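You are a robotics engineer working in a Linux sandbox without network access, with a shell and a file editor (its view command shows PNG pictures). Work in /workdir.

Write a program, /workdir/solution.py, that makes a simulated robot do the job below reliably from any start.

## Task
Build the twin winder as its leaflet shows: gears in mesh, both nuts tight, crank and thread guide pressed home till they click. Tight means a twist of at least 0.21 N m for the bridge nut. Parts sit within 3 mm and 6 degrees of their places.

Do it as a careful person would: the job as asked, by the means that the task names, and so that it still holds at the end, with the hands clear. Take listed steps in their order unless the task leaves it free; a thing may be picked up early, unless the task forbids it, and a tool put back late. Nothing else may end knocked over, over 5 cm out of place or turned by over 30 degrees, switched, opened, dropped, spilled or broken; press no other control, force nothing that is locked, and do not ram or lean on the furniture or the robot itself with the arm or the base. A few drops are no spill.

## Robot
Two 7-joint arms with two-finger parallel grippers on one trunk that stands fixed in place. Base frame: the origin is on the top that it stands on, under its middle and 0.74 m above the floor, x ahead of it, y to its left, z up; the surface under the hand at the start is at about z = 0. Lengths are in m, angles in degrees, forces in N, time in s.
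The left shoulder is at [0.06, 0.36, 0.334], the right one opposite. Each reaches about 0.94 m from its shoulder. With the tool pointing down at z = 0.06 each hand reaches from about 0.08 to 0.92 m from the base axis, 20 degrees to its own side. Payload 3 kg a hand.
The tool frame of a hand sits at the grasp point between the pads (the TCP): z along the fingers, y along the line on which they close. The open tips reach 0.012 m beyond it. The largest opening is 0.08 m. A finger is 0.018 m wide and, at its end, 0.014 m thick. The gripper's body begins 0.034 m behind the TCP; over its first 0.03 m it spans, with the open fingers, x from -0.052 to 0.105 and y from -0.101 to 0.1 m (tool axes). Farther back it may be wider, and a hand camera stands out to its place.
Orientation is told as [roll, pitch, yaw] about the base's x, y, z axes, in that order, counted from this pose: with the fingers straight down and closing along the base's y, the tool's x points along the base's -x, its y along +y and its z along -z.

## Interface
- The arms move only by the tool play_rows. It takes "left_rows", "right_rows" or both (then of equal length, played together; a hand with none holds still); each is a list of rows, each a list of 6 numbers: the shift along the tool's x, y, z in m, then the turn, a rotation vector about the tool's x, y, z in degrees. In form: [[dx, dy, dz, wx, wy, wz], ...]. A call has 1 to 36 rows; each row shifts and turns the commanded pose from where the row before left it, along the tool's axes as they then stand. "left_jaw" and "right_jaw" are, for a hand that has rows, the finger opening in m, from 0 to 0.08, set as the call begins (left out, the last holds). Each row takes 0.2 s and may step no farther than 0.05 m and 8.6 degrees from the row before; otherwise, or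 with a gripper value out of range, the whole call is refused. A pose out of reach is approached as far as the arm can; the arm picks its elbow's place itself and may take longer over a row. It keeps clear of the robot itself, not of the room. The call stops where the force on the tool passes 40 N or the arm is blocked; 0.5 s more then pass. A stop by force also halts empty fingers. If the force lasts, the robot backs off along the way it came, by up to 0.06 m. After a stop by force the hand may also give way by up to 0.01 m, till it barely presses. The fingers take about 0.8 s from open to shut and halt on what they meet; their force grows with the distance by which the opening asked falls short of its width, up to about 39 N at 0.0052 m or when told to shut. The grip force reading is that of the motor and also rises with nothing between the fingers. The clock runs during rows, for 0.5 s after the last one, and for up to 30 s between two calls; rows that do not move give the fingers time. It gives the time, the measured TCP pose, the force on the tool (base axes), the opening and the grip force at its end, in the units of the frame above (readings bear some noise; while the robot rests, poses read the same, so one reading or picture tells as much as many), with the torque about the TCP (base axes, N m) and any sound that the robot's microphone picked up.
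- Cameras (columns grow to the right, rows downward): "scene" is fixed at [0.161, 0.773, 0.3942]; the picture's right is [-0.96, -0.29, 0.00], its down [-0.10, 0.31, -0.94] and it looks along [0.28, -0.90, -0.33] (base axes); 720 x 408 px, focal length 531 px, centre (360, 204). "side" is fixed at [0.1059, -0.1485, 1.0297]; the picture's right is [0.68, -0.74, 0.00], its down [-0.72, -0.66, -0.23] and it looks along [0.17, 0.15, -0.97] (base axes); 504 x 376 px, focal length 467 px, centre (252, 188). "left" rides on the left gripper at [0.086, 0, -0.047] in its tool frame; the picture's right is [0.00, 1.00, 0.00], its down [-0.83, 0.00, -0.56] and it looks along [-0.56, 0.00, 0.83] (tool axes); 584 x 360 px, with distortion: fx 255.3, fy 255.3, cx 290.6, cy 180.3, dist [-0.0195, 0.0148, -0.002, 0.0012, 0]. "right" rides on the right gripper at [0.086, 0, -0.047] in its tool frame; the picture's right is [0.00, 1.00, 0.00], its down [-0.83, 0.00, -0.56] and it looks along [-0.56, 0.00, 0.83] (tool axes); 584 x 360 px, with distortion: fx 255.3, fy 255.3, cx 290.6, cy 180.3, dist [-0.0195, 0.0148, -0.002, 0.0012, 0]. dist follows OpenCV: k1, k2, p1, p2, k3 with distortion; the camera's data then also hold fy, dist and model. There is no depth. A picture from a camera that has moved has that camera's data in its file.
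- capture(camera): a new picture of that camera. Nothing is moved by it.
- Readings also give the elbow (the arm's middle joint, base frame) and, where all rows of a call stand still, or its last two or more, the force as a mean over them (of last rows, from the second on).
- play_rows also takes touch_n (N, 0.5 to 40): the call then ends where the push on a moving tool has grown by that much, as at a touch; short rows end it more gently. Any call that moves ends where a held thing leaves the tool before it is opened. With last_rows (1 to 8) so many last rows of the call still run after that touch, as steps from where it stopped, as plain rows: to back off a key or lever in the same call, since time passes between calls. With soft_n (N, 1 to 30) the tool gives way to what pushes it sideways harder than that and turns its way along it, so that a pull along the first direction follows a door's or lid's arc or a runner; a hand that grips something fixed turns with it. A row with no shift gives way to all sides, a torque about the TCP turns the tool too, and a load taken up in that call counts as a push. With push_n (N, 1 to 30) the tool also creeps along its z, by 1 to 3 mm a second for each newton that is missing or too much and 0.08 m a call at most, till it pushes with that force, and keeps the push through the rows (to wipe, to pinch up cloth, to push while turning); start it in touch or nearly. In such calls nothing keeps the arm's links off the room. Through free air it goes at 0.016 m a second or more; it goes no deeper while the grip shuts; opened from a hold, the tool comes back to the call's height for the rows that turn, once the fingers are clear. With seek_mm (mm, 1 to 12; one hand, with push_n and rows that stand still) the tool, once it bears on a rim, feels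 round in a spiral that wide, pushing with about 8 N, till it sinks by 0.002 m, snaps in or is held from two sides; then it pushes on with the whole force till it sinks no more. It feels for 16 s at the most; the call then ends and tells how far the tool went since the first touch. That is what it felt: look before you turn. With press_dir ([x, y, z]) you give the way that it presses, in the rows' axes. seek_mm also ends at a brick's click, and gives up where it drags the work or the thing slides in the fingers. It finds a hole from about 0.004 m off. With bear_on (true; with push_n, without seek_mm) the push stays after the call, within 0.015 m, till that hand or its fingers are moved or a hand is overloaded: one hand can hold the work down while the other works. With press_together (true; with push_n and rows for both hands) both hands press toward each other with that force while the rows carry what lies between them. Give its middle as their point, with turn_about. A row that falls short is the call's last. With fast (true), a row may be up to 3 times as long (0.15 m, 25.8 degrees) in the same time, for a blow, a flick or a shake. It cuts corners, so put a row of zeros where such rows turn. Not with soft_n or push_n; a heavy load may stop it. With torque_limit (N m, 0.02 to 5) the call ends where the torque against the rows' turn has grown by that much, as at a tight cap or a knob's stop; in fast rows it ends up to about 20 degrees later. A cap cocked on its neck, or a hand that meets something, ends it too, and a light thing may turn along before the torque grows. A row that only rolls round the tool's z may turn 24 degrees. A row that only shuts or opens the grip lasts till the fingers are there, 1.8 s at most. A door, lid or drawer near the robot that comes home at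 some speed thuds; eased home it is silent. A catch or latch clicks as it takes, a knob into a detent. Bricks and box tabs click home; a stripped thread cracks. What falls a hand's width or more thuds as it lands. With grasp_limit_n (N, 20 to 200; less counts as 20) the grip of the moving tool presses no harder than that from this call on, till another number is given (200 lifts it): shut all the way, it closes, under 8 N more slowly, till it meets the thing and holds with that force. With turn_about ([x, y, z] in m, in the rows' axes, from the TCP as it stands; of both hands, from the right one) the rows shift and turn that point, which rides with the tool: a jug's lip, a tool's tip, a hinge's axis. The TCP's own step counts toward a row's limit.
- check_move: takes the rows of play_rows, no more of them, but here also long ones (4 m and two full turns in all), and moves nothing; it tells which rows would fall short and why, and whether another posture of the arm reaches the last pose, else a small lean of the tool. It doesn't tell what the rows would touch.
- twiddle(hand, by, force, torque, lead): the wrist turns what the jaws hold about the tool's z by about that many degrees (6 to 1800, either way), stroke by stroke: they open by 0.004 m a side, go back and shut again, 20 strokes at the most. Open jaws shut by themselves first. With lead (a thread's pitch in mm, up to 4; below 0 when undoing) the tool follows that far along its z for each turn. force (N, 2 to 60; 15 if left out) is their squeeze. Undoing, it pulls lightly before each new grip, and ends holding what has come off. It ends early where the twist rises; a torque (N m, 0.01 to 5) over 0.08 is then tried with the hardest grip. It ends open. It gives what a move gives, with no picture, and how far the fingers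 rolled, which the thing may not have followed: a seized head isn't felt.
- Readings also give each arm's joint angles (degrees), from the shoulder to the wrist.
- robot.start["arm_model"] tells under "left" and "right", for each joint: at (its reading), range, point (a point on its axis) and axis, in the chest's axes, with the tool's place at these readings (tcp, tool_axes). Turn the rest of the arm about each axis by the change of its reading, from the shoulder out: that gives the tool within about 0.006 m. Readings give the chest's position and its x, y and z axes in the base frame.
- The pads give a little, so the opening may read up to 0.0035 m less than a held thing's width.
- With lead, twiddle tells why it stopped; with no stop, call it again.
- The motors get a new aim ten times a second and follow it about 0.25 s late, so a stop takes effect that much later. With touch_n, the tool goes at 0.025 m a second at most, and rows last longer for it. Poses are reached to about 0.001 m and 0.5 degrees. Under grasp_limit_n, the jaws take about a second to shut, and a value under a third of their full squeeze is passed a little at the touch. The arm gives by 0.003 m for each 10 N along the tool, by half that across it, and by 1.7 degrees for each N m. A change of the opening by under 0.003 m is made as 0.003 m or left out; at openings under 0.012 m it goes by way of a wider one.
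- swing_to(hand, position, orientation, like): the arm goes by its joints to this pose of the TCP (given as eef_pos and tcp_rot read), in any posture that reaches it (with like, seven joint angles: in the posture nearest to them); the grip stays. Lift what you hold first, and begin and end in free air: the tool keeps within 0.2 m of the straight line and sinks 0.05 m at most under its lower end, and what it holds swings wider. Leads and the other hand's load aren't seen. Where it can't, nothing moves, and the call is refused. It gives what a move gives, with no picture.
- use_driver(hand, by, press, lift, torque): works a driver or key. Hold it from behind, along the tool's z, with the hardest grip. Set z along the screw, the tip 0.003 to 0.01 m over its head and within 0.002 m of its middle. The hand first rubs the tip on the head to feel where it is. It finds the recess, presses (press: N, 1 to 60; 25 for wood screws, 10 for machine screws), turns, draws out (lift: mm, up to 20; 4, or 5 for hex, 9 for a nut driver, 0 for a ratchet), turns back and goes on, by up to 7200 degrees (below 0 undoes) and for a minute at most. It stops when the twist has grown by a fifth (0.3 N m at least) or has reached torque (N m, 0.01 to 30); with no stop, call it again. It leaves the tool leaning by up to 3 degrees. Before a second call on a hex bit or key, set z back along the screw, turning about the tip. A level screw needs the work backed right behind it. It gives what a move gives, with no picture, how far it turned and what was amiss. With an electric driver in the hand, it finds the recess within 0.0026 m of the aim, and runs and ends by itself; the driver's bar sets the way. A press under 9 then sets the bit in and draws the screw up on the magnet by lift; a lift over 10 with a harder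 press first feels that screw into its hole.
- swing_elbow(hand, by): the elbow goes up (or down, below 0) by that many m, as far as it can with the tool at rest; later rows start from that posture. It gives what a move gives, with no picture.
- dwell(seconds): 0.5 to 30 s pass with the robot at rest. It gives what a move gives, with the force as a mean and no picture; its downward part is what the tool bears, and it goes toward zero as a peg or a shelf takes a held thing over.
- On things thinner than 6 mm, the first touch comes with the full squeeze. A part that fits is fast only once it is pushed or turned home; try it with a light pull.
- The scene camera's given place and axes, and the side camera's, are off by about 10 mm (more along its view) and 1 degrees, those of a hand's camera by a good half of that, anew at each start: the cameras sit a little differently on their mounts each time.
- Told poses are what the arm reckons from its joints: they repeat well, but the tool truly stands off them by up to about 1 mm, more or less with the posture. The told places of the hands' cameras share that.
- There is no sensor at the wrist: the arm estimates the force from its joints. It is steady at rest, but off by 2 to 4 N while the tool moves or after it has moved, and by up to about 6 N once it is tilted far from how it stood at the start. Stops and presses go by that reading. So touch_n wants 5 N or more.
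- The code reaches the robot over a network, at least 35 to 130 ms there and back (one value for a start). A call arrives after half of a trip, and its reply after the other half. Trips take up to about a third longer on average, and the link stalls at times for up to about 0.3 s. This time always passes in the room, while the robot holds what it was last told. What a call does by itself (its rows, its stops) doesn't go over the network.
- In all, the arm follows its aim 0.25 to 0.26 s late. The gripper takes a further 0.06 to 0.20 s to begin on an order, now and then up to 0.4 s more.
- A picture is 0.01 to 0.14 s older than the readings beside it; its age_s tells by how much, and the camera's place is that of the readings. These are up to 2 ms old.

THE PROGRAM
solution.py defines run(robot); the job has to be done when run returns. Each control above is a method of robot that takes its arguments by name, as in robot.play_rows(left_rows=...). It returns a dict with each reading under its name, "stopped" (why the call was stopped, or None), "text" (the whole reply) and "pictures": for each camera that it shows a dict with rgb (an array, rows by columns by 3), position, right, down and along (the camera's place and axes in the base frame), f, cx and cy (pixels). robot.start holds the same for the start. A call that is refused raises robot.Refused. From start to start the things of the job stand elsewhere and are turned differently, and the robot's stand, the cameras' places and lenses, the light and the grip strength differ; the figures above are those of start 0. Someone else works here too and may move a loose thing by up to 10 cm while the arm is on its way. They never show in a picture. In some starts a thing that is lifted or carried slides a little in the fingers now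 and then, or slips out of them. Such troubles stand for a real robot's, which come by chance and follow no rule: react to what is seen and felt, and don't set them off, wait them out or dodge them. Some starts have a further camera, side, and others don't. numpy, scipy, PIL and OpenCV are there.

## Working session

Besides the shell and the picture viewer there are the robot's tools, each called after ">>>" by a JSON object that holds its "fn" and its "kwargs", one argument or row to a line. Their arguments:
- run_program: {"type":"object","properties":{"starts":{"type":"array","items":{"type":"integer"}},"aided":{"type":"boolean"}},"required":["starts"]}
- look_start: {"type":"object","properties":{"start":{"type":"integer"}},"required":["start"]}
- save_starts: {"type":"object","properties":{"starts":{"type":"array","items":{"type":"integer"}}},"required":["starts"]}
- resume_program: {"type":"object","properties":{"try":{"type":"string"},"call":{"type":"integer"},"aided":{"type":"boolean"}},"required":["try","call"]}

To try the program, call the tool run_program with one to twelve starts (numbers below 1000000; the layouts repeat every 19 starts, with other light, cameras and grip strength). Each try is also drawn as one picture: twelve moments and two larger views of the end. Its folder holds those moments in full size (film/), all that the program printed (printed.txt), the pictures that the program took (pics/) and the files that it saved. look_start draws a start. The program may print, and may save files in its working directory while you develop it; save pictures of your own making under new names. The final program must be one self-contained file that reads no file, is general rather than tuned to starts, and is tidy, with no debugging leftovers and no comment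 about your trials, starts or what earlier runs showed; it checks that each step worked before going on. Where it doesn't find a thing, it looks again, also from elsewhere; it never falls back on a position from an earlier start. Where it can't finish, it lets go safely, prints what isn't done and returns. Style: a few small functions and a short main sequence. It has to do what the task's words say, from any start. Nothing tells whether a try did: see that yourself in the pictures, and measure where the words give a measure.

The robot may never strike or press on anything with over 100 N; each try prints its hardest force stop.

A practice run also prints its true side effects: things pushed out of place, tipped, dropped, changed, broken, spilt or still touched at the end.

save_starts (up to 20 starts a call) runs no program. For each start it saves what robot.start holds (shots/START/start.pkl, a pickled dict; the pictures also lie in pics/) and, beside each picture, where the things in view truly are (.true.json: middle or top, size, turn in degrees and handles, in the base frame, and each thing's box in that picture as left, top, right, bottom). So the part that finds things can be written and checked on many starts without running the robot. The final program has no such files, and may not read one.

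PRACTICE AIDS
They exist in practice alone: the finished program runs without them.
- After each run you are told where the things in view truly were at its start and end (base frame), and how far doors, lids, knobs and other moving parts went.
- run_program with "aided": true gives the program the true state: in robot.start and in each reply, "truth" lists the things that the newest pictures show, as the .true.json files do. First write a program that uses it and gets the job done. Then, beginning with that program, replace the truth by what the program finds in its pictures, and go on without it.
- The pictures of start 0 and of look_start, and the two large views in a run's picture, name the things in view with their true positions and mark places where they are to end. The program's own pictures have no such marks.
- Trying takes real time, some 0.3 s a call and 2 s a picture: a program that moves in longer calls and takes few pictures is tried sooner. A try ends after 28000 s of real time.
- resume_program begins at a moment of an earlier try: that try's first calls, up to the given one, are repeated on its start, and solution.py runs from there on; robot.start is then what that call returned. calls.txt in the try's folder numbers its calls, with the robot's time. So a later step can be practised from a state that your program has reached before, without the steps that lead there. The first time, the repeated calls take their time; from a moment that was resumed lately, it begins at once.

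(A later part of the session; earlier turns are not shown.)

```bash
cd /workdir && ./lg 2 | sed -n '/^plate/,$p' | grep -v "^part"
```

```text
plate [340.15 -20.23 0.31 -0.02 -0.01 -0.19]
 #75 t147.6 swing l [245.8 871.5 322.8] F [0.4, 2.0, 0.0] gap 80.0 
 #76 t152.1 swing r [297.3 148.8 175.3] F [0.3, 0.2, 0.2] gap 80.0 
 locate 0.41 [-0.43 -0.71 -0. ] [-0. 0. 0.]
 #78 t153.5 play_ r {right_jaw: 0.03} [296.8 148.2 68.9] F [1.1, -0.2, -0.5] gap 29.8 right joints allow a turn about the tools z of: [140.0, -260.0]
 locate 0.8 [-0.17 -0.22 -0.06] [ 0. -0. 0.]
 #80 t154.4 play_ r [296.7 147.4 59. ] F [0.6, -1.6, -0.2] gap 29.8 right joints allow a turn about the tools z of: [140.0, -260.0]
 #81 t156.2 play_ r {touch_n: 9} [296.1 147.2 29.1] F [0.6, -0.5, -0.8] gap 29.8 right joints allow a turn about the tools z of: [140.0, -260.0]
 #82 t157.4 play_ r {right_jaw: 0.0} [296. 147.2 29.1] F [0.4, -0.5, -0.7] gap 14.9 right joints allow a turn about the tools z of: [140.0, -260.0]
 #83 t159.5 play_ r [296.8 147.6 175. ] F [0.3, -0.2, -1.1] gap 14.9 right joints allow a turn about the tools z of: [110.0, -230.0]
put 0.11009957922128391 [ 318.32 31.86 34.3 80.49 -161. 0.03] [ 56.58 1.73 0. 142.92 -0.03 35.36 3.48]
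 #84 t160.9 swing r [317.9 31.2 174.7] F [0.1, -0.5, 0.2] gap 14.9 
 measure hover hand [-2.08 0.64 1.55 0.01 -1.92 -0.03] [-2.42 0.6 1.44] plate [-0.23 -0.03 -0.47 0. 0. -0. ]
 #86 t163.0 play_ r [317.5 31.6 50. ] F [-0.7, 0.2, -0.7] gap 14.9 right joints allow a turn about the tools z of: [160.0, -260.0]
 measure above hand [-1.23 0.67 1.19 -0. 0.09 -0.06] [-1.12 0.72 1.13] plate [-0.39 -0.3 0.28 -0. 0.01 -0.01]
== CHECKPOINT 87 above bush
 #88 t164.4 play_ r [317.2 31.3 46.1] F [-2.0, -1.3, 0.1] gap 14.9 right joints allow a turn about the tools z of: [160.0, -260.0]
 #89 t166.4 play_ r {touch_n: 7} [317.1 31.7 37.4] F [0.2, -1.3, -0.3] gap 14.9 right joints allow a turn about the tools z of: [160.0, -260.0] | stopped in row 7 (right hand): the force on the tool changed by as much as was asked; the commanded pose now lies on the rows line, as far along as the tool got
 z 17.243514115303007 seat 14.295351959187624
 #90 t167.9 play_ r {right_jaw: 0.023} [317.1 31.7 37.4] F [0.2, -1.1, -0.6] gap 22.8 right joints allow a turn about the tools z of: [160.0, -260.0]
 #91 t168.9 play_ r [316.6 31.1 86.4] F [0.2, -0.2, -0.5] gap 22.8 right joints allow a turn about the tools z of: [160.0, -260.0]
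 seated [-0.05 0.04 -0.39 -0. -0. 0. ]
 #93 t170.6 play_ r [316.3 31.1 175.4] F [1.5, 0.1, -0.5] gap 22.8 right joints allow a turn about the tools z of: [110.0, -210.0]
== CHECKPOINT 93 done bush
 #94 t172.8 swing l [245.8 871.5 322.8] F [0.0, 1.4, 0.0] gap 80.0 
 #95 t175.1 swing r [483.5 204.3 174.6] F [0.7, -1.1, -0.1] gap 22.8 
 locate 0.8 [-0.19 -0.07 -0. ] [-0. -0. 0.]
 #97 t176.5 play_ r {right_jaw: 0.03} [483.8 204.7 69.3] F [1.3, -0.2, 1.5] gap 29.8 right joints allow a turn about the tools z of: [80.0, -300.0]
 locate 0.8 [-0.17 -0.17 -0.01] [-0. -0. -0.]
 #99 t177.4 play_ r [483.7 204.2 58.7] F [0.6, -0.7, 0.2] gap 29.8 right joints allow a turn about the tools z of: [80.0, -300.0]
 #100 t179.2 play_ r {touch_n: 9} [483.8 204.2 28.5] F [-0.9, -0.3, 1.1] gap 29.8 right joints allow a turn about the tools z of: [80.0, -300.0]
 #101 t180.2 play_ r {right_jaw: 0.0} [483.8 204.2 28.7] F [-0.8, -0.3, 1.4] gap 14.7 right joints allow a turn about the tools z of: [80.0, -300.0]
 #102 t182.3 play_ r [483.3 204. 175.4] F [0.2, -0.1, -2.2] gap 14.7 right joints allow a turn about the tools z of: [60.0, -300.0]
put 0.17002699495305085 [ 318.18 -10.14 34.31 75.57 -163.36 0.03] [ 53.54 -3.34 0. 149.37 -0.03 33.98 3.93]
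 #103 t184.9 swing r [317.4 -10.3 175.1] F [1.3, -0.1, 0.7] gap 14.7 
 measure hover hand [-1.69 0.35 1.16 -0. -2.28 -0.02] [-2.15 0.35 1.11] plate [-0.09 -0.02 -0.68 0. 0. -0.01]
 #105 t187.0 play_ r [317.8 -9.9 48.7] F [-0.3, -0.8, -0.4] gap 14.7 right joints allow a turn about the tools z of: [160.0, -260.0]
 measure above hand [-1.64 0.59 0.64 -0. -0.22 -0.01] [-1.64 0.61 0.61] plate [-0.17 -0.06 0.25 0.01 0. 0. ]
== CHECKPOINT 106 above bush
 #107 t188.3 play_ r [317.7 -9.7 45.9] F [1.1, 0.6, -0.2] gap 14.7 right joints allow a turn about the tools z of: [160.0, -260.0]
 #108 t189.5 play_ r {touch_n: 7} [317.4 -9.9 43.4] F [1.4, -0.2, -0.7] gap 14.7 right joints allow a turn about the tools z of: [160.0, -260.0] | stopped in row 3 (right hand): the force on the tool changed by as much as was asked; the commanded pose now lies on the rows line, as far along as the tool got
 z 23.484141902803845 seat 14.307645513716462
 #109 t203.8 play_ r {push_n: 10, seek_mm: 3} [317.8 -10.3 37.4] F [-0.3, -0.9, 0.1] gap 14.9 right joints allow a turn about the tools z of: [160.0, -260.0] | the right tool went since the first touch: [0.0004, -0.0004, -0.0051] | stopped in row 4 (right hand): it sank and bears again, or is held from two sides; the commanded pose is now the measured one
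 z 17.48264407823297 [ 0.12 -0.32]
 #110 t205.2 play_ r {right_jaw: 0.023} [317.9 -10.3 37.4] F [0.7, -0.2, 0.8] gap 22.8 right joints allow a turn about the tools z of: [160.0, -260.0]
 #111 t206.2 play_ r [317.7 -10.6 87.4] F [0.4, -1.4, -1.3] gap 22.8 right joints allow a turn about the tools z of: [160.0, -260.0]
 seated [ 0. -0.03 2.81 0. -0. -0. ]
 #113 t207.8 play_ r [317.8 -10.8 175. ] F [0.3, -0.8, 0.2] gap 22.8 right joints allow a turn about the tools z of: [110.0, -210.0]
== CHECKPOINT 113 done bush
 #114 t213.4 swing r [ 245.4 -871.4 322.5] F [1.8, -2.9, -0.5] gap 22.8 
 #115 t217.0 swing l [385.2 -88.1 355. ] F [1.0, 1.2, 1.0] gap 80.0 
 #116 t219.1 swing l [ 425.5 -142.2 174.9] F [0.9, 1.7, -0.3] gap 80.0 
 locate 0.77 [0.07 0.45 0. ] [-0. 0. -0.]
 #118 t220.6 play_ l {left_jaw: 0.03} [ 425. -141.6 69.2] F [1.9, 1.0, 0.5] gap 30.4 left joints allow a turn about the tools z of: [130.0, -260.0]
 locate 0.76 [ 0.14 0.05 -0.01] [-0. 0. -0.]
 #120 t221.5 play_ l [ 424.8 -141.7 58.3] F [1.9, 1.3, 0.1] gap 30.4 left joints allow a turn about the tools z of: [130.0, -270.0]
 #121 t223.3 play_ l {touch_n: 9} [ 425.2 -141.8 28.9] F [-0.5, 1.2, 0.5] gap 30.4 left joints allow a turn about the tools z of: [130.0, -270.0]
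 #122 t224.2 play_ l {left_jaw: 0.0} [ 425.1 -141.7 28.8] F [-0.5, 1.2, 0.4] gap 15.0 left joints allow a turn about the tools z of: [130.0, -270.0]
 #123 t226.4 play_ l [ 425. -141.8 174.5] F [1.8, 0.4, -1.1] gap 15.0 left joints allow a turn about the tools z of: [130.0, -260.0]
put 0.10175490668844991 [318.07 -40.14 34.32 158.69 84.91 -0. ] [ 57.14 2.71 0.01 141.64 0. 35.64 -66.55]
 #124 t228.4 swing l [317.8 -40. 174.9] F [2.3, 0.3, -0.1] gap 15.0 
 measure hover hand [-1.77 0.23 0.7 -0.01 1.6 0.03] [-1.72 0.21 1.08] plate [-0.15 0.53 -0.39 0. 0. 0.13]
 #126 t230.6 play_ l [318.6 -40.9 49.4] F [0.2, 1.0, -0.5] gap 15.0 left joints allow a turn about the tools z of: [190.0, -230.0]
 measure above hand [-0.05 0.05 0.28 -0. -3.01 -0.01] [-0.7 0.08 0.23] plate [-0.04 0.27 0.14 0. 0. 0.21]
== CHECKPOINT 127 above bush
 #128 t232.1 play_ l [318.2 -40.4 46.9] F [0.2, 1.2, -0.1] gap 15.0 left joints allow a turn about the tools z of: [190.0, -230.0]
 #129 t233.5 play_ l {touch_n: 7} [318.3 -40. 42.9] F [0.9, 1.8, -0.4] gap 15.0 left joints allow a turn about the tools z of: [190.0, -230.0] | stopped in row 4 (left hand): the force on the tool changed by as much as was asked; the commanded pose now lies on the rows line, as far along as the tool got
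 z 22.83812680749544 seat 14.316426624094202
 #130 t244.1 play_ l {push_n: 10, seek_mm: 3} [317.7 -38.7 38.9] F [0.4, 1.3, 0.3] gap 15.0 left joints allow a turn about the tools z of: [190.0, -230.0] | the left tool went since the first touch: [-0.0005, 0.0013, -0.003] | stopped in row 4 (left hand): it sank and bears again, or is held from two sides; the commanded pose is now the measured one
 z 18.837879221920286 [-0.24 1.34]
 #131 t245.1 play_ l {left_jaw: 0.023} [317.7 -38.7 38.8] F [-0.1, 1.4, -0.1] gap 22.9 left joints allow a turn about the tools z of: [190.0, -230.0]
 #132 t246.0 play_ l [317.4 -38.3 88.7] F [1.5, 0.9, -0.2] gap 22.9 left joints allow a turn about the tools z of: [190.0, -230.0]
 seated [-0.03 0.05 2.43 -0. -0. 0. ]
 #134 t247.8 play_ l [317.6 -38.1 174.7] F [0.5, 0.7, -1.0] gap 22.9 left joints allow a turn about the tools z of: [140.0, -180.0]
== CHECKPOINT 134 done bush
 #135 t253.2 swing l [245.8 871.9 322.4] F [2.3, 1.7, -0.7] gap 22.9 
 #136 t257.4 swing r [244.3 45.9 175.3] F [-1.4, -0.7, -0.8] gap 22.8 
 locate 0.42 [ 0.15 -0.11 -0.32] [ 1.43 -0.11 0. ]
 #138 t258.9 play_ r {right_jaw: 0.03} [243. 44.4 68. ] F [-1.1, -0.2, -1.1] gap 29.8 right joints allow a turn about the tools z of: [160.0, -250.0]
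 locate 0.85 [ 0.07 -0.07 -0.03] [-0. 0. -0.02]
 #140 t259.8 play_ r [244.4 44.7 58.6] F [-0.2, 0.2, -0.2] gap 29.8 right joints allow a turn about the tools z of: [160.0, -250.0]
 #141 t261.5 play_ r {touch_n: 9} [243.4 43.9 28. ] F [-0.7, -1.1, 0.0] gap 29.8 right joints allow a turn about the tools z of: [160.0, -260.0]
 #142 t262.9 play_ r {right_jaw: 0.0} [243.4 43.9 28. ] F [-0.8, -1.2, -0.1] gap 14.9 right joints allow a turn about the tools z of: [160.0, -260.0]
 #143 t265.2 play_ r [243.8 44.2 174.5] F [-1.2, -0.5, -1.5] gap 14.9 right joints allow a turn about the tools z of: [120.0, -200.0]
put 0.3888749367939521 [ 317.97 -70.14 34.33 93.64 -153.72 0.03] [ 48.26 -10.65 0.04 157.82 -0.02 32.84 -14.37]
 #144 t266.5 swing r [317.9 -70.4 175.1] F [-0.2, -0.4, -0.7] gap 14.9 
 measure hover hand [-1.92 0.78 0.68 0. -1.74 -0.06] [-2.34 0.76 0.63] plate [-0.25 -0.2 0.14 0. 0. 0.04]
 #146 t268.8 play_ r [317.2 -70.1 49.4] F [-0.5, -0.6, -0.6] gap 14.9 right joints allow a turn about the tools z of: [180.0, -240.0]
 measure above hand [-0.8 0.65 0.27 -0. -0.52 -0.05] [-0.87 0.65 0.24] plate [-0.37 0.16 0.09 0. -0. 0.07]
== CHECKPOINT 147 above bush
 #148 t270.0 play_ r [316.2 -70.4 46.6] F [-0.1, -0.7, 0.0] gap 14.9 right joints allow a turn about the tools z of: [180.0, -240.0]
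 #149 t272.1 play_ r {touch_n: 7} [316.9 -70.6 37.1] F [-0.7, 0.7, 0.1] gap 14.9 right joints allow a turn about the tools z of: [180.0, -240.0] | stopped in row 7 (right hand): the force on the tool changed by as much as was asked; the commanded pose now lies on the rows line, as far along as the tool got
 z 17.322427125997773 seat 14.325207734471945
 #150 t273.0 play_ r {right_jaw: 0.023} [316.9 -70.5 37.1] F [-0.8, 0.5, -0.5] gap 22.8 right joints allow a turn about the tools z of: [180.0, -240.0]
 #151 t274.2 play_ r [316.5 -70. 87.5] F [0.5, -0.1, 0.8] gap 22.8 right joints allow a turn about the tools z of: [140.0, -200.0]
 seated [-0.03 -0.01 -0.03 0. -0. -0. ]
 #153 t275.9 play_ r [316.2 -69.8 175.3] F [1.6, -0.7, -1.2] gap 22.8 right joints allow a turn about the tools z of: [140.0, -200.0]
== CHECKPOINT 153 done bush
 #154 t280.7 swing r [ 246.7 -871.3 322.5] F [1.1, -0.2, -1.2] gap 22.8 
 #155 t283.6 swing l [475.3 105.7 157.1] F [1.0, 1.5, 0.9] gap 22.9 
 #157 t286.0 swing l [428.7 93.4 157.4] F [1.3, 2.7, -0.1] gap 22.9 
 #159 t290.0 swing l [515.6 -20.9 187.8] F [0.4, 3.0, -1.7] gap 22.9 
 #160 t291.1 play_ l {left_jaw: 0.0} [554.5 -20.7 129.8] F [0.0, 2.1, -0.2] gap 0.0 left joints allow a turn about the tools z of: [310.0, -10.0]
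 #161 t293.6 play_ l {touch_n: 6} [578.4 -21.3 130.2] F [0.8, 2.4, -0.6] gap 0.0 left joints allow a turn about the tools z of: [310.0, -120.0] | stopped in row 10 (left hand): the force on the tool changed by as much as was asked; the commanded pose now lies on the rows line, as far along as the tool got
 #163 t294.5 play_ l [554.6 -20.4 130.6] F [2.4, 2.1, -0.2] gap 0.0 left joints allow a turn about the tools z of: [310.0, -10.0]
```

```bash
cd /workdir && ls && wc -l src/*.py && cat src/a_geom.py src/b_shape.py src/c_kit.py
```

```text
__pycache__
cache
cal004.pkl
colours.pkl
data.py
dev0.py
dv.py
fake.py
harness.py
lg
meas.py
pics
runs
shots
solution.py
src
start0
t1.py
t10.py
t11.py
t12.py
t13.py
t2.py
t2b.py
t3.py
t4.py
t5.py
t6.py
t7.py
t8.py
t9.py
v
   61 src/a_geom.py
  132 src/b_shape.py
   58 src/c_kit.py
  203 src/d_see.py
  134 src/f_arm.py
   62 src/g_robot.py
   99 src/h_bench.py
  152 src/i_survey.py
  141 src/j_hold.py
 1042 total
"""Builds the twin winder. Lengths are in mm, angles in degrees, poses are 4 x 4 matrices."""
import contextlib
import copy
import functools
import itertools
import operator
from dataclasses import dataclass

import cv2
import numpy as np
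from scipy import ndimage
from scipy.spatial.transform import Rotation

# ---------------------------------------------------------------- poses


def shift(x=0.0, y=0.0, z=0.0):
    pose = np.eye(4)
    pose[:3, 3] = x, y, z
    return pose


def turn(x=0.0, y=0.0, z=0.0):
    """The pose of a rotation vector."""
    pose = np.eye(4)
    pose[:3, :3] = cv2.Rodrigues(np.radians([x, y, z]))[0]
    return pose


def rotvec(pose):
    axis = (pose - pose.mT)[..., [2, 0, 1], [1, 2, 0]]
    angle = np.arctan2(norm(axis, axis=-1), np.linalg.trace(pose[..., :3, :3]) - 1)
    return unit(axis) * np.degrees(angle)[..., None]


def nudge(step):
    return shift(*step[:3]) @ turn(*step[3:])


def apply(pose, points):
    return points @ pose[..., :3, :3].mT + pose[..., None, :3, 3]


def unit(vectors):
    return vectors / (norm(vectors, axis=-1, keepdims=True) + 1e-9)


def tilt_of(pose):
    return np.degrees(np.arccos(np.clip(pose[..., 2, 2], -1, 1)))


def yaw_of(pose):
    return np.degrees(np.arctan2(pose[1, 0], pose[0, 0]))


def wrapped(angle, period=360.0):
    return (angle + period / 2) % period - period / 2


inv, norm, first = np.linalg.inv, np.linalg.norm, operator.itemgetter(0)
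FLIP = turn(y=180)

# ---------------------------------------------------------------- shapes

# Each paint's log lightness, redness and yellowness against the mat, and how much these vary.
PAINTS = {"black": (-1.0, 0, -0.09, 0.27, 0.06, 0.08), "brass": (-0.5, 0.17, 0.6, 0.4, 0.08, 0.2),
          "grey": (-0.15, -0.01, -0.11, 0.33, 0.045, 0.05), "green": (-0.8, -0.42, 0.01, 0.35, 0.14, 0.09),
          "orange": (-0.5, 0.47, 0.5, 0.4, 0.11, 0.19), "red": (-0.85, 0.68, 0.23, 0.35, 0.19, 0.08),
          "wood": (-0.2, 0.12, 0.24, 0.25, 0.06, 0.06), "mat": (-0.03, 0.005, 0.01, 0.2, 0.035, 0.045),
          "shade": (-0.6, 0.05, 0.05, 0.35, 0.05, 0.06), "table": (-0.68, 0.2, 0.11, 0.25, 0.07, 0.08),
          "grain": (-0.65, 0.3, 0.26, 0.2, 0.06, 0.07), "blue": (-0.4, -0.3, -0.45, 0.3, 0.1, 0.12),
          "cloth": (-0.4, -0.1, 0.12, 0.35, 0.05, 0.08)}
PART_PAINTS = 7


@dataclass
class Solid:
    """An upright box, or the cylinder inside it, with the outlines that its top and foot show."""
    low: tuple
    high: tuple
    radius: float
    paint: str
    outlines: list
    holes: tuple = ()
    smooth: bool = False


def ring(x, y, radius, count=24):
    angles = np.arange(count) * 2 * np.pi / count
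    return np.c_[x + radius * np.cos(angles), y + radius * np.sin(angles)]


def rod(radius, foot, top, paint="grey", x=0, y=0, bore=0):
    return Solid((x - radius, y - radius, foot), (x + radius, y + radius, top), radius, paint,
                 [ring(x, y, radius, 12 if radius < 5 else 24)], ((x, y, bore),) if bore else (), True)


def box(half_x, half_y, foot, top, paint="grey", x=0, y=0, holes=()):
    corners = np.array([[-1, -1], [1, -1], [1, 1], [-1, 1]]) * [half_x, half_y] + [x, y]
    return Solid((*corners[0], foot), (*corners[2], top), 1e4, paint, [corners], holes)


def wheel(teeth, foot, top, paint):
    """A spur wheel of module 2 with a tooth on its x axis."""
    tooth = np.array([teeth - 2.6 - 1.9j, teeth + 1.4 - 0.5j, teeth + 1.4 + 0.5j, teeth - 2.6 + 1.9j])
    outline = np.outer(np.exp(2j * np.pi * np.arange(teeth) / teeth), tooth).ravel()
    return Solid((-teeth, -teeth, foot), (teeth, teeth, top), teeth - 0.5, paint,
                 [np.c_[outline.real, outline.imag]])


def edge_samples(outline, spacing):
    """Points along a closed outline, with their outward normals."""
    samples = []
    for start, end in zip(outline, np.roll(outline, -1, axis=0)):
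        count = max(1, round(norm(end - start) / spacing))
        along = unit(end - start)
        samples += [(*(start + (end - start) * (i + 0.5) / count), along[1], -along[0]) for i in range(count)]
    return samples


class Shape:
    """A union of solids, the most striking one first.

    It looks the same after a turn by `period` about its axis (0: after any), and upside down if `reversible`.
    """

    def __init__(self, *solids, spacing=3.0, period=0, reversible=False, toothless=None):
        self.period, self.reversible, self.toothless = period, reversible, toothless or self
        self.low = np.array([s.low for s in solids], float)
        self.high = np.array([s.high for s in solids], float)
        self.radius = np.array([s.radius for s in solids], float)
        self.paints = np.array([list(PAINTS).index(s.paint) for s in solids])
        self.centre = (self.low + self.high) / 2
        self.middle = (self.low.min(0) + self.high.max(0)) / 2
        self.half = self.high.max(0) - self.middle
        self.size = norm(self.half)
        rims, flanks, skin = [], [], []
        for index, solid in enumerate(solids):
            foot, top = solid.low[2], solid.high[2]
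            levels = np.linspace(foot, top, 2 * max(1, round((top - foot) / spacing * 1.5)) + 1)[1::2]
            around = edge_samples(solid.outlines[0], spacing)
            bores = [s for hole in solid.holes for s in edge_samples(ring(*hole, 16)[::-1], 9)]
            for z, up in ((foot, -1), (top, 1)):
                rims += [(x, y, z, nx, ny, 0, 0, 0, up) for x, y, nx, ny in around + bores]
                skin += [(x - 2 * nx, y - 2 * ny, z, 0, 0, up, index) for x, y, nx, ny in around[1::2]]
            skin += [(x, y, z, nx, ny, 0, index) for x, y, nx, ny in around[1::2] for z in levels[::2]]
            if solid.smooth:
                flanks += [(*self.centre[index, :2], z, side * solid.radius) for z in levels for side in (-1, 1)]
        self.rims, self.flanks, self.skin = np.array(rims), np.reshape(flanks, (-1, 4)), np.array(skin)
        self.rims = self.rims[self.distance(self.rims[:, :3]) > -1.9]
        self.points = np.float32(np.insert(np.r_[self.rims[:, :3], self.skin[:, :3], self.centre].T, 3, 1, 0))

    def distance(self, points):
        return self.distances(points).min(-1)

    def distances(self, points):
        x, y, z = (abs(points[..., i, None] - self.centre[:, i]) for i in range(3))
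        half_x, half_y, half_z = (self.high - self.centre).T
        side, cap = np.maximum(np.maximum(x - half_x, y - half_y), np.sqrt(x * x + y * y) - self.radius), z - half_z
        return np.where((side > 0) & (cap > 0), np.sqrt(side * side + cap * cap), np.maximum(side, cap))

    def hides(self, points, eye, skin=0.25):
        """Which points the eye cannot see for this shape."""
        rays = (eye - points + 1e-7)[:, None]
        ends = (self.low + skin - points[:, None]) / rays, (self.high - skin - points[:, None]) / rays
        offset, flat = points[:, None, :2] - self.centre[:, :2], rays[..., :2]
        square = (flat ** 2).sum(-1)
        nearest = -(offset * flat).sum(-1) / square
        half = np.sqrt(np.maximum(nearest ** 2 - ((offset ** 2).sum(-1) - (self.radius - skin) ** 2) / square, 0))
        enter = np.maximum(np.minimum(*ends).max(-1), np.maximum(nearest - half, 0))
        leave = np.minimum(np.maximum(*ends).min(-1), np.minimum(nearest + half, 1))
        return (leave > enter).any(1)

    def contour(self, eye):
        """The edge points that the eye sees, and their tangents."""
        points, side, cap = np.split(self.rims, 3, axis=1)
        faces = np.any([((eye - points) * normal).sum(1) > 0 for normal in (side, cap)], 0)
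        points, tangents = points[faces], np.cross(cap, side)[faces]
        towards = (eye - self.flanks[:, :3]) * [1, 1, 0]
        radius = self.flanks[:, 3:]
        lean = np.clip(radius / (norm(towards, axis=1, keepdims=True) + 1e-6), -1, 1)
        out = unit(towards) * lean + np.cross([0, 0, 1], unit(towards)) * np.sqrt(1 - lean ** 2)
        points = np.r_[points, self.flanks[:, :3] + out * radius]
        tangents = np.r_[tangents, np.tile([0, 0, 1], (len(out), 1))]
        seen = ~self.hides(points, eye)
        return points[seen], tangents[seen]

    def surface(self, eye, up):
        """The surface points that face both the eye and the light from above, and their paints."""
        normals = self.skin[:, 3:6]
        skin = self.skin[((unit(eye - self.skin[:, :3]) * normals).sum(1) > 0.3) & (normals @ up > 0.3)]
        skin = skin[~self.hides(skin[:, :3], eye)]
        return skin[:, :3], self.paints[skin[:, 6].astype(int)]

# ---------------------------------------------------------------- the kit, in the frame of its base plate

MAT_TOP, PLATE_TOP, PARTS_TOP = 9.0, 24.0, 100.0
GEAR_ROW, REEL_ROW = -22, 38
GEAR_YS, POST_YS, REEL_YS, GUIDE_Y = (52, 10, -20, -50), (100, -100), (10, -50), 75

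PLATE = Shape(box(60, 120, PLATE_TOP - 0.6, PLATE_TOP,
                  holes=[*((GEAR_ROW, y, 8.5) for y in GEAR_YS), (REEL_ROW, GUIDE_Y, 5.3)]),
              *(rod(4, PLATE_TOP, PLATE_TOP + 51, x=GEAR_ROW, y=y) for y in POST_YS),
              *(rod(2.9, PLATE_TOP, PLATE_TOP + 41, x=REEL_ROW, y=y) for y in REEL_YS), spacing=4)
MAT = Shape(box(155, 360, 0, MAT_TOP, x=4), spacing=40)
HOLDERS = Shape(box(113, 15, MAT_TOP, 25, x=2, y=245), box(18, 16, MAT_TOP, 25, x=50, y=-255),
                box(60, 120, MAT_TOP, PLATE_TOP - 1),
                *(box(26, 4.5, MAT_TOP, 19, x=125, y=y) for y in (-70, 70)),
                *(box(66, 11, MAT_TOP, 17, y=y) for y in (-101, 101)), box(11, 126, MAT_TOP, 17), spacing=8)
TABLE = Shape(box(1000, 1000, -100, 0), spacing=2000)
LEAFLET, LEAFLET_POSE = Shape(box(60, 207, 0, 305, x=60), spacing=20), shift(172) @ turn(y=30)
CLOTH = Shape(box(140, 130, 0, 80, x=20, y=550), spacing=100)


def gear(teeth, paint, shoulder, top):
    axle = [rod(7.5, 22, 36, paint), rod(4, 0.3, shoulder), *[rod(2.8, shoulder, top - 0.5)] * (top > shoulder + 1)]
    return Shape(wheel(teeth, 14, 22, paint), *axle, period=360 / teeth,
                 toothless=Shape(rod(teeth, 14, 22, paint), *axle))


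def reel(paint):
    return Shape(rod(14.9, 4, 44, paint), rod(15.5, 0, 4, "wood", bore=3.6), rod(15.5, 44, 48, "wood", bore=3.6),
                 reversible=True)


SHAPES = {
    "bush": Shape(rod(7.8, 0.2, 17.8, "brass", bore=4.4), reversible=True),
    "big gear": gear(30, "grey", 70, 80),
    "spindle gear": gear(12, "black", 49, 65),
    "idler gear": gear(18, "orange", 49.5, 50),
    "spacer": Shape(rod(9, 0, 32, bore=4.4), reversible=True),
    "bar": Shape(box(16, 114, 0, 8, holes=[*((0, y, 5) for y in GEAR_YS), *((0, y, 4.5) for y in POST_YS)]), period=360),
    "nut": Shape(rod(14.7, 5, 14, "brass", bore=4), rod(8, 0, 5, "brass", bore=4)),
    "guide": Shape(rod(9, 42.5, 53), rod(9, 34.5, 39), rod(4.9, 0, 42.5)),
    "red reel": reel("red"),
    "green reel": reel("green"),
    "red bobbin": Shape(rod(12.5, 0, 13, "red", bore=3.3), reversible=True),
    "green bobbin": Shape(rod(12.5, 0, 13, "green", bore=3.3), reversible=True),
    "crank": Shape(rod(7.3, 8, 27, "red", x=30), rod(5.5, 4, 8, "red", x=30), rod(10, 0, 11, bore=3),
                   box(14.5, 6.8, 0, 4, x=21), period=360),
}
KINDS = ["bush"] * 4 + ["big gear", "spindle gear", "idler gear", "spindle gear", "spacer", "spacer", "bar", "nut", "nut", "guide", "red reel", "green reel", "red bobbin", "green bobbin", "crank"]


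class Part:
    """A piece of the kit. Its pose is None while it is not known."""

    def __init__(self, kind):
        self.kind, self.shape = kind, SHAPES[kind]
        self.pose = self.in_hand = None
        self.fitted = False
```

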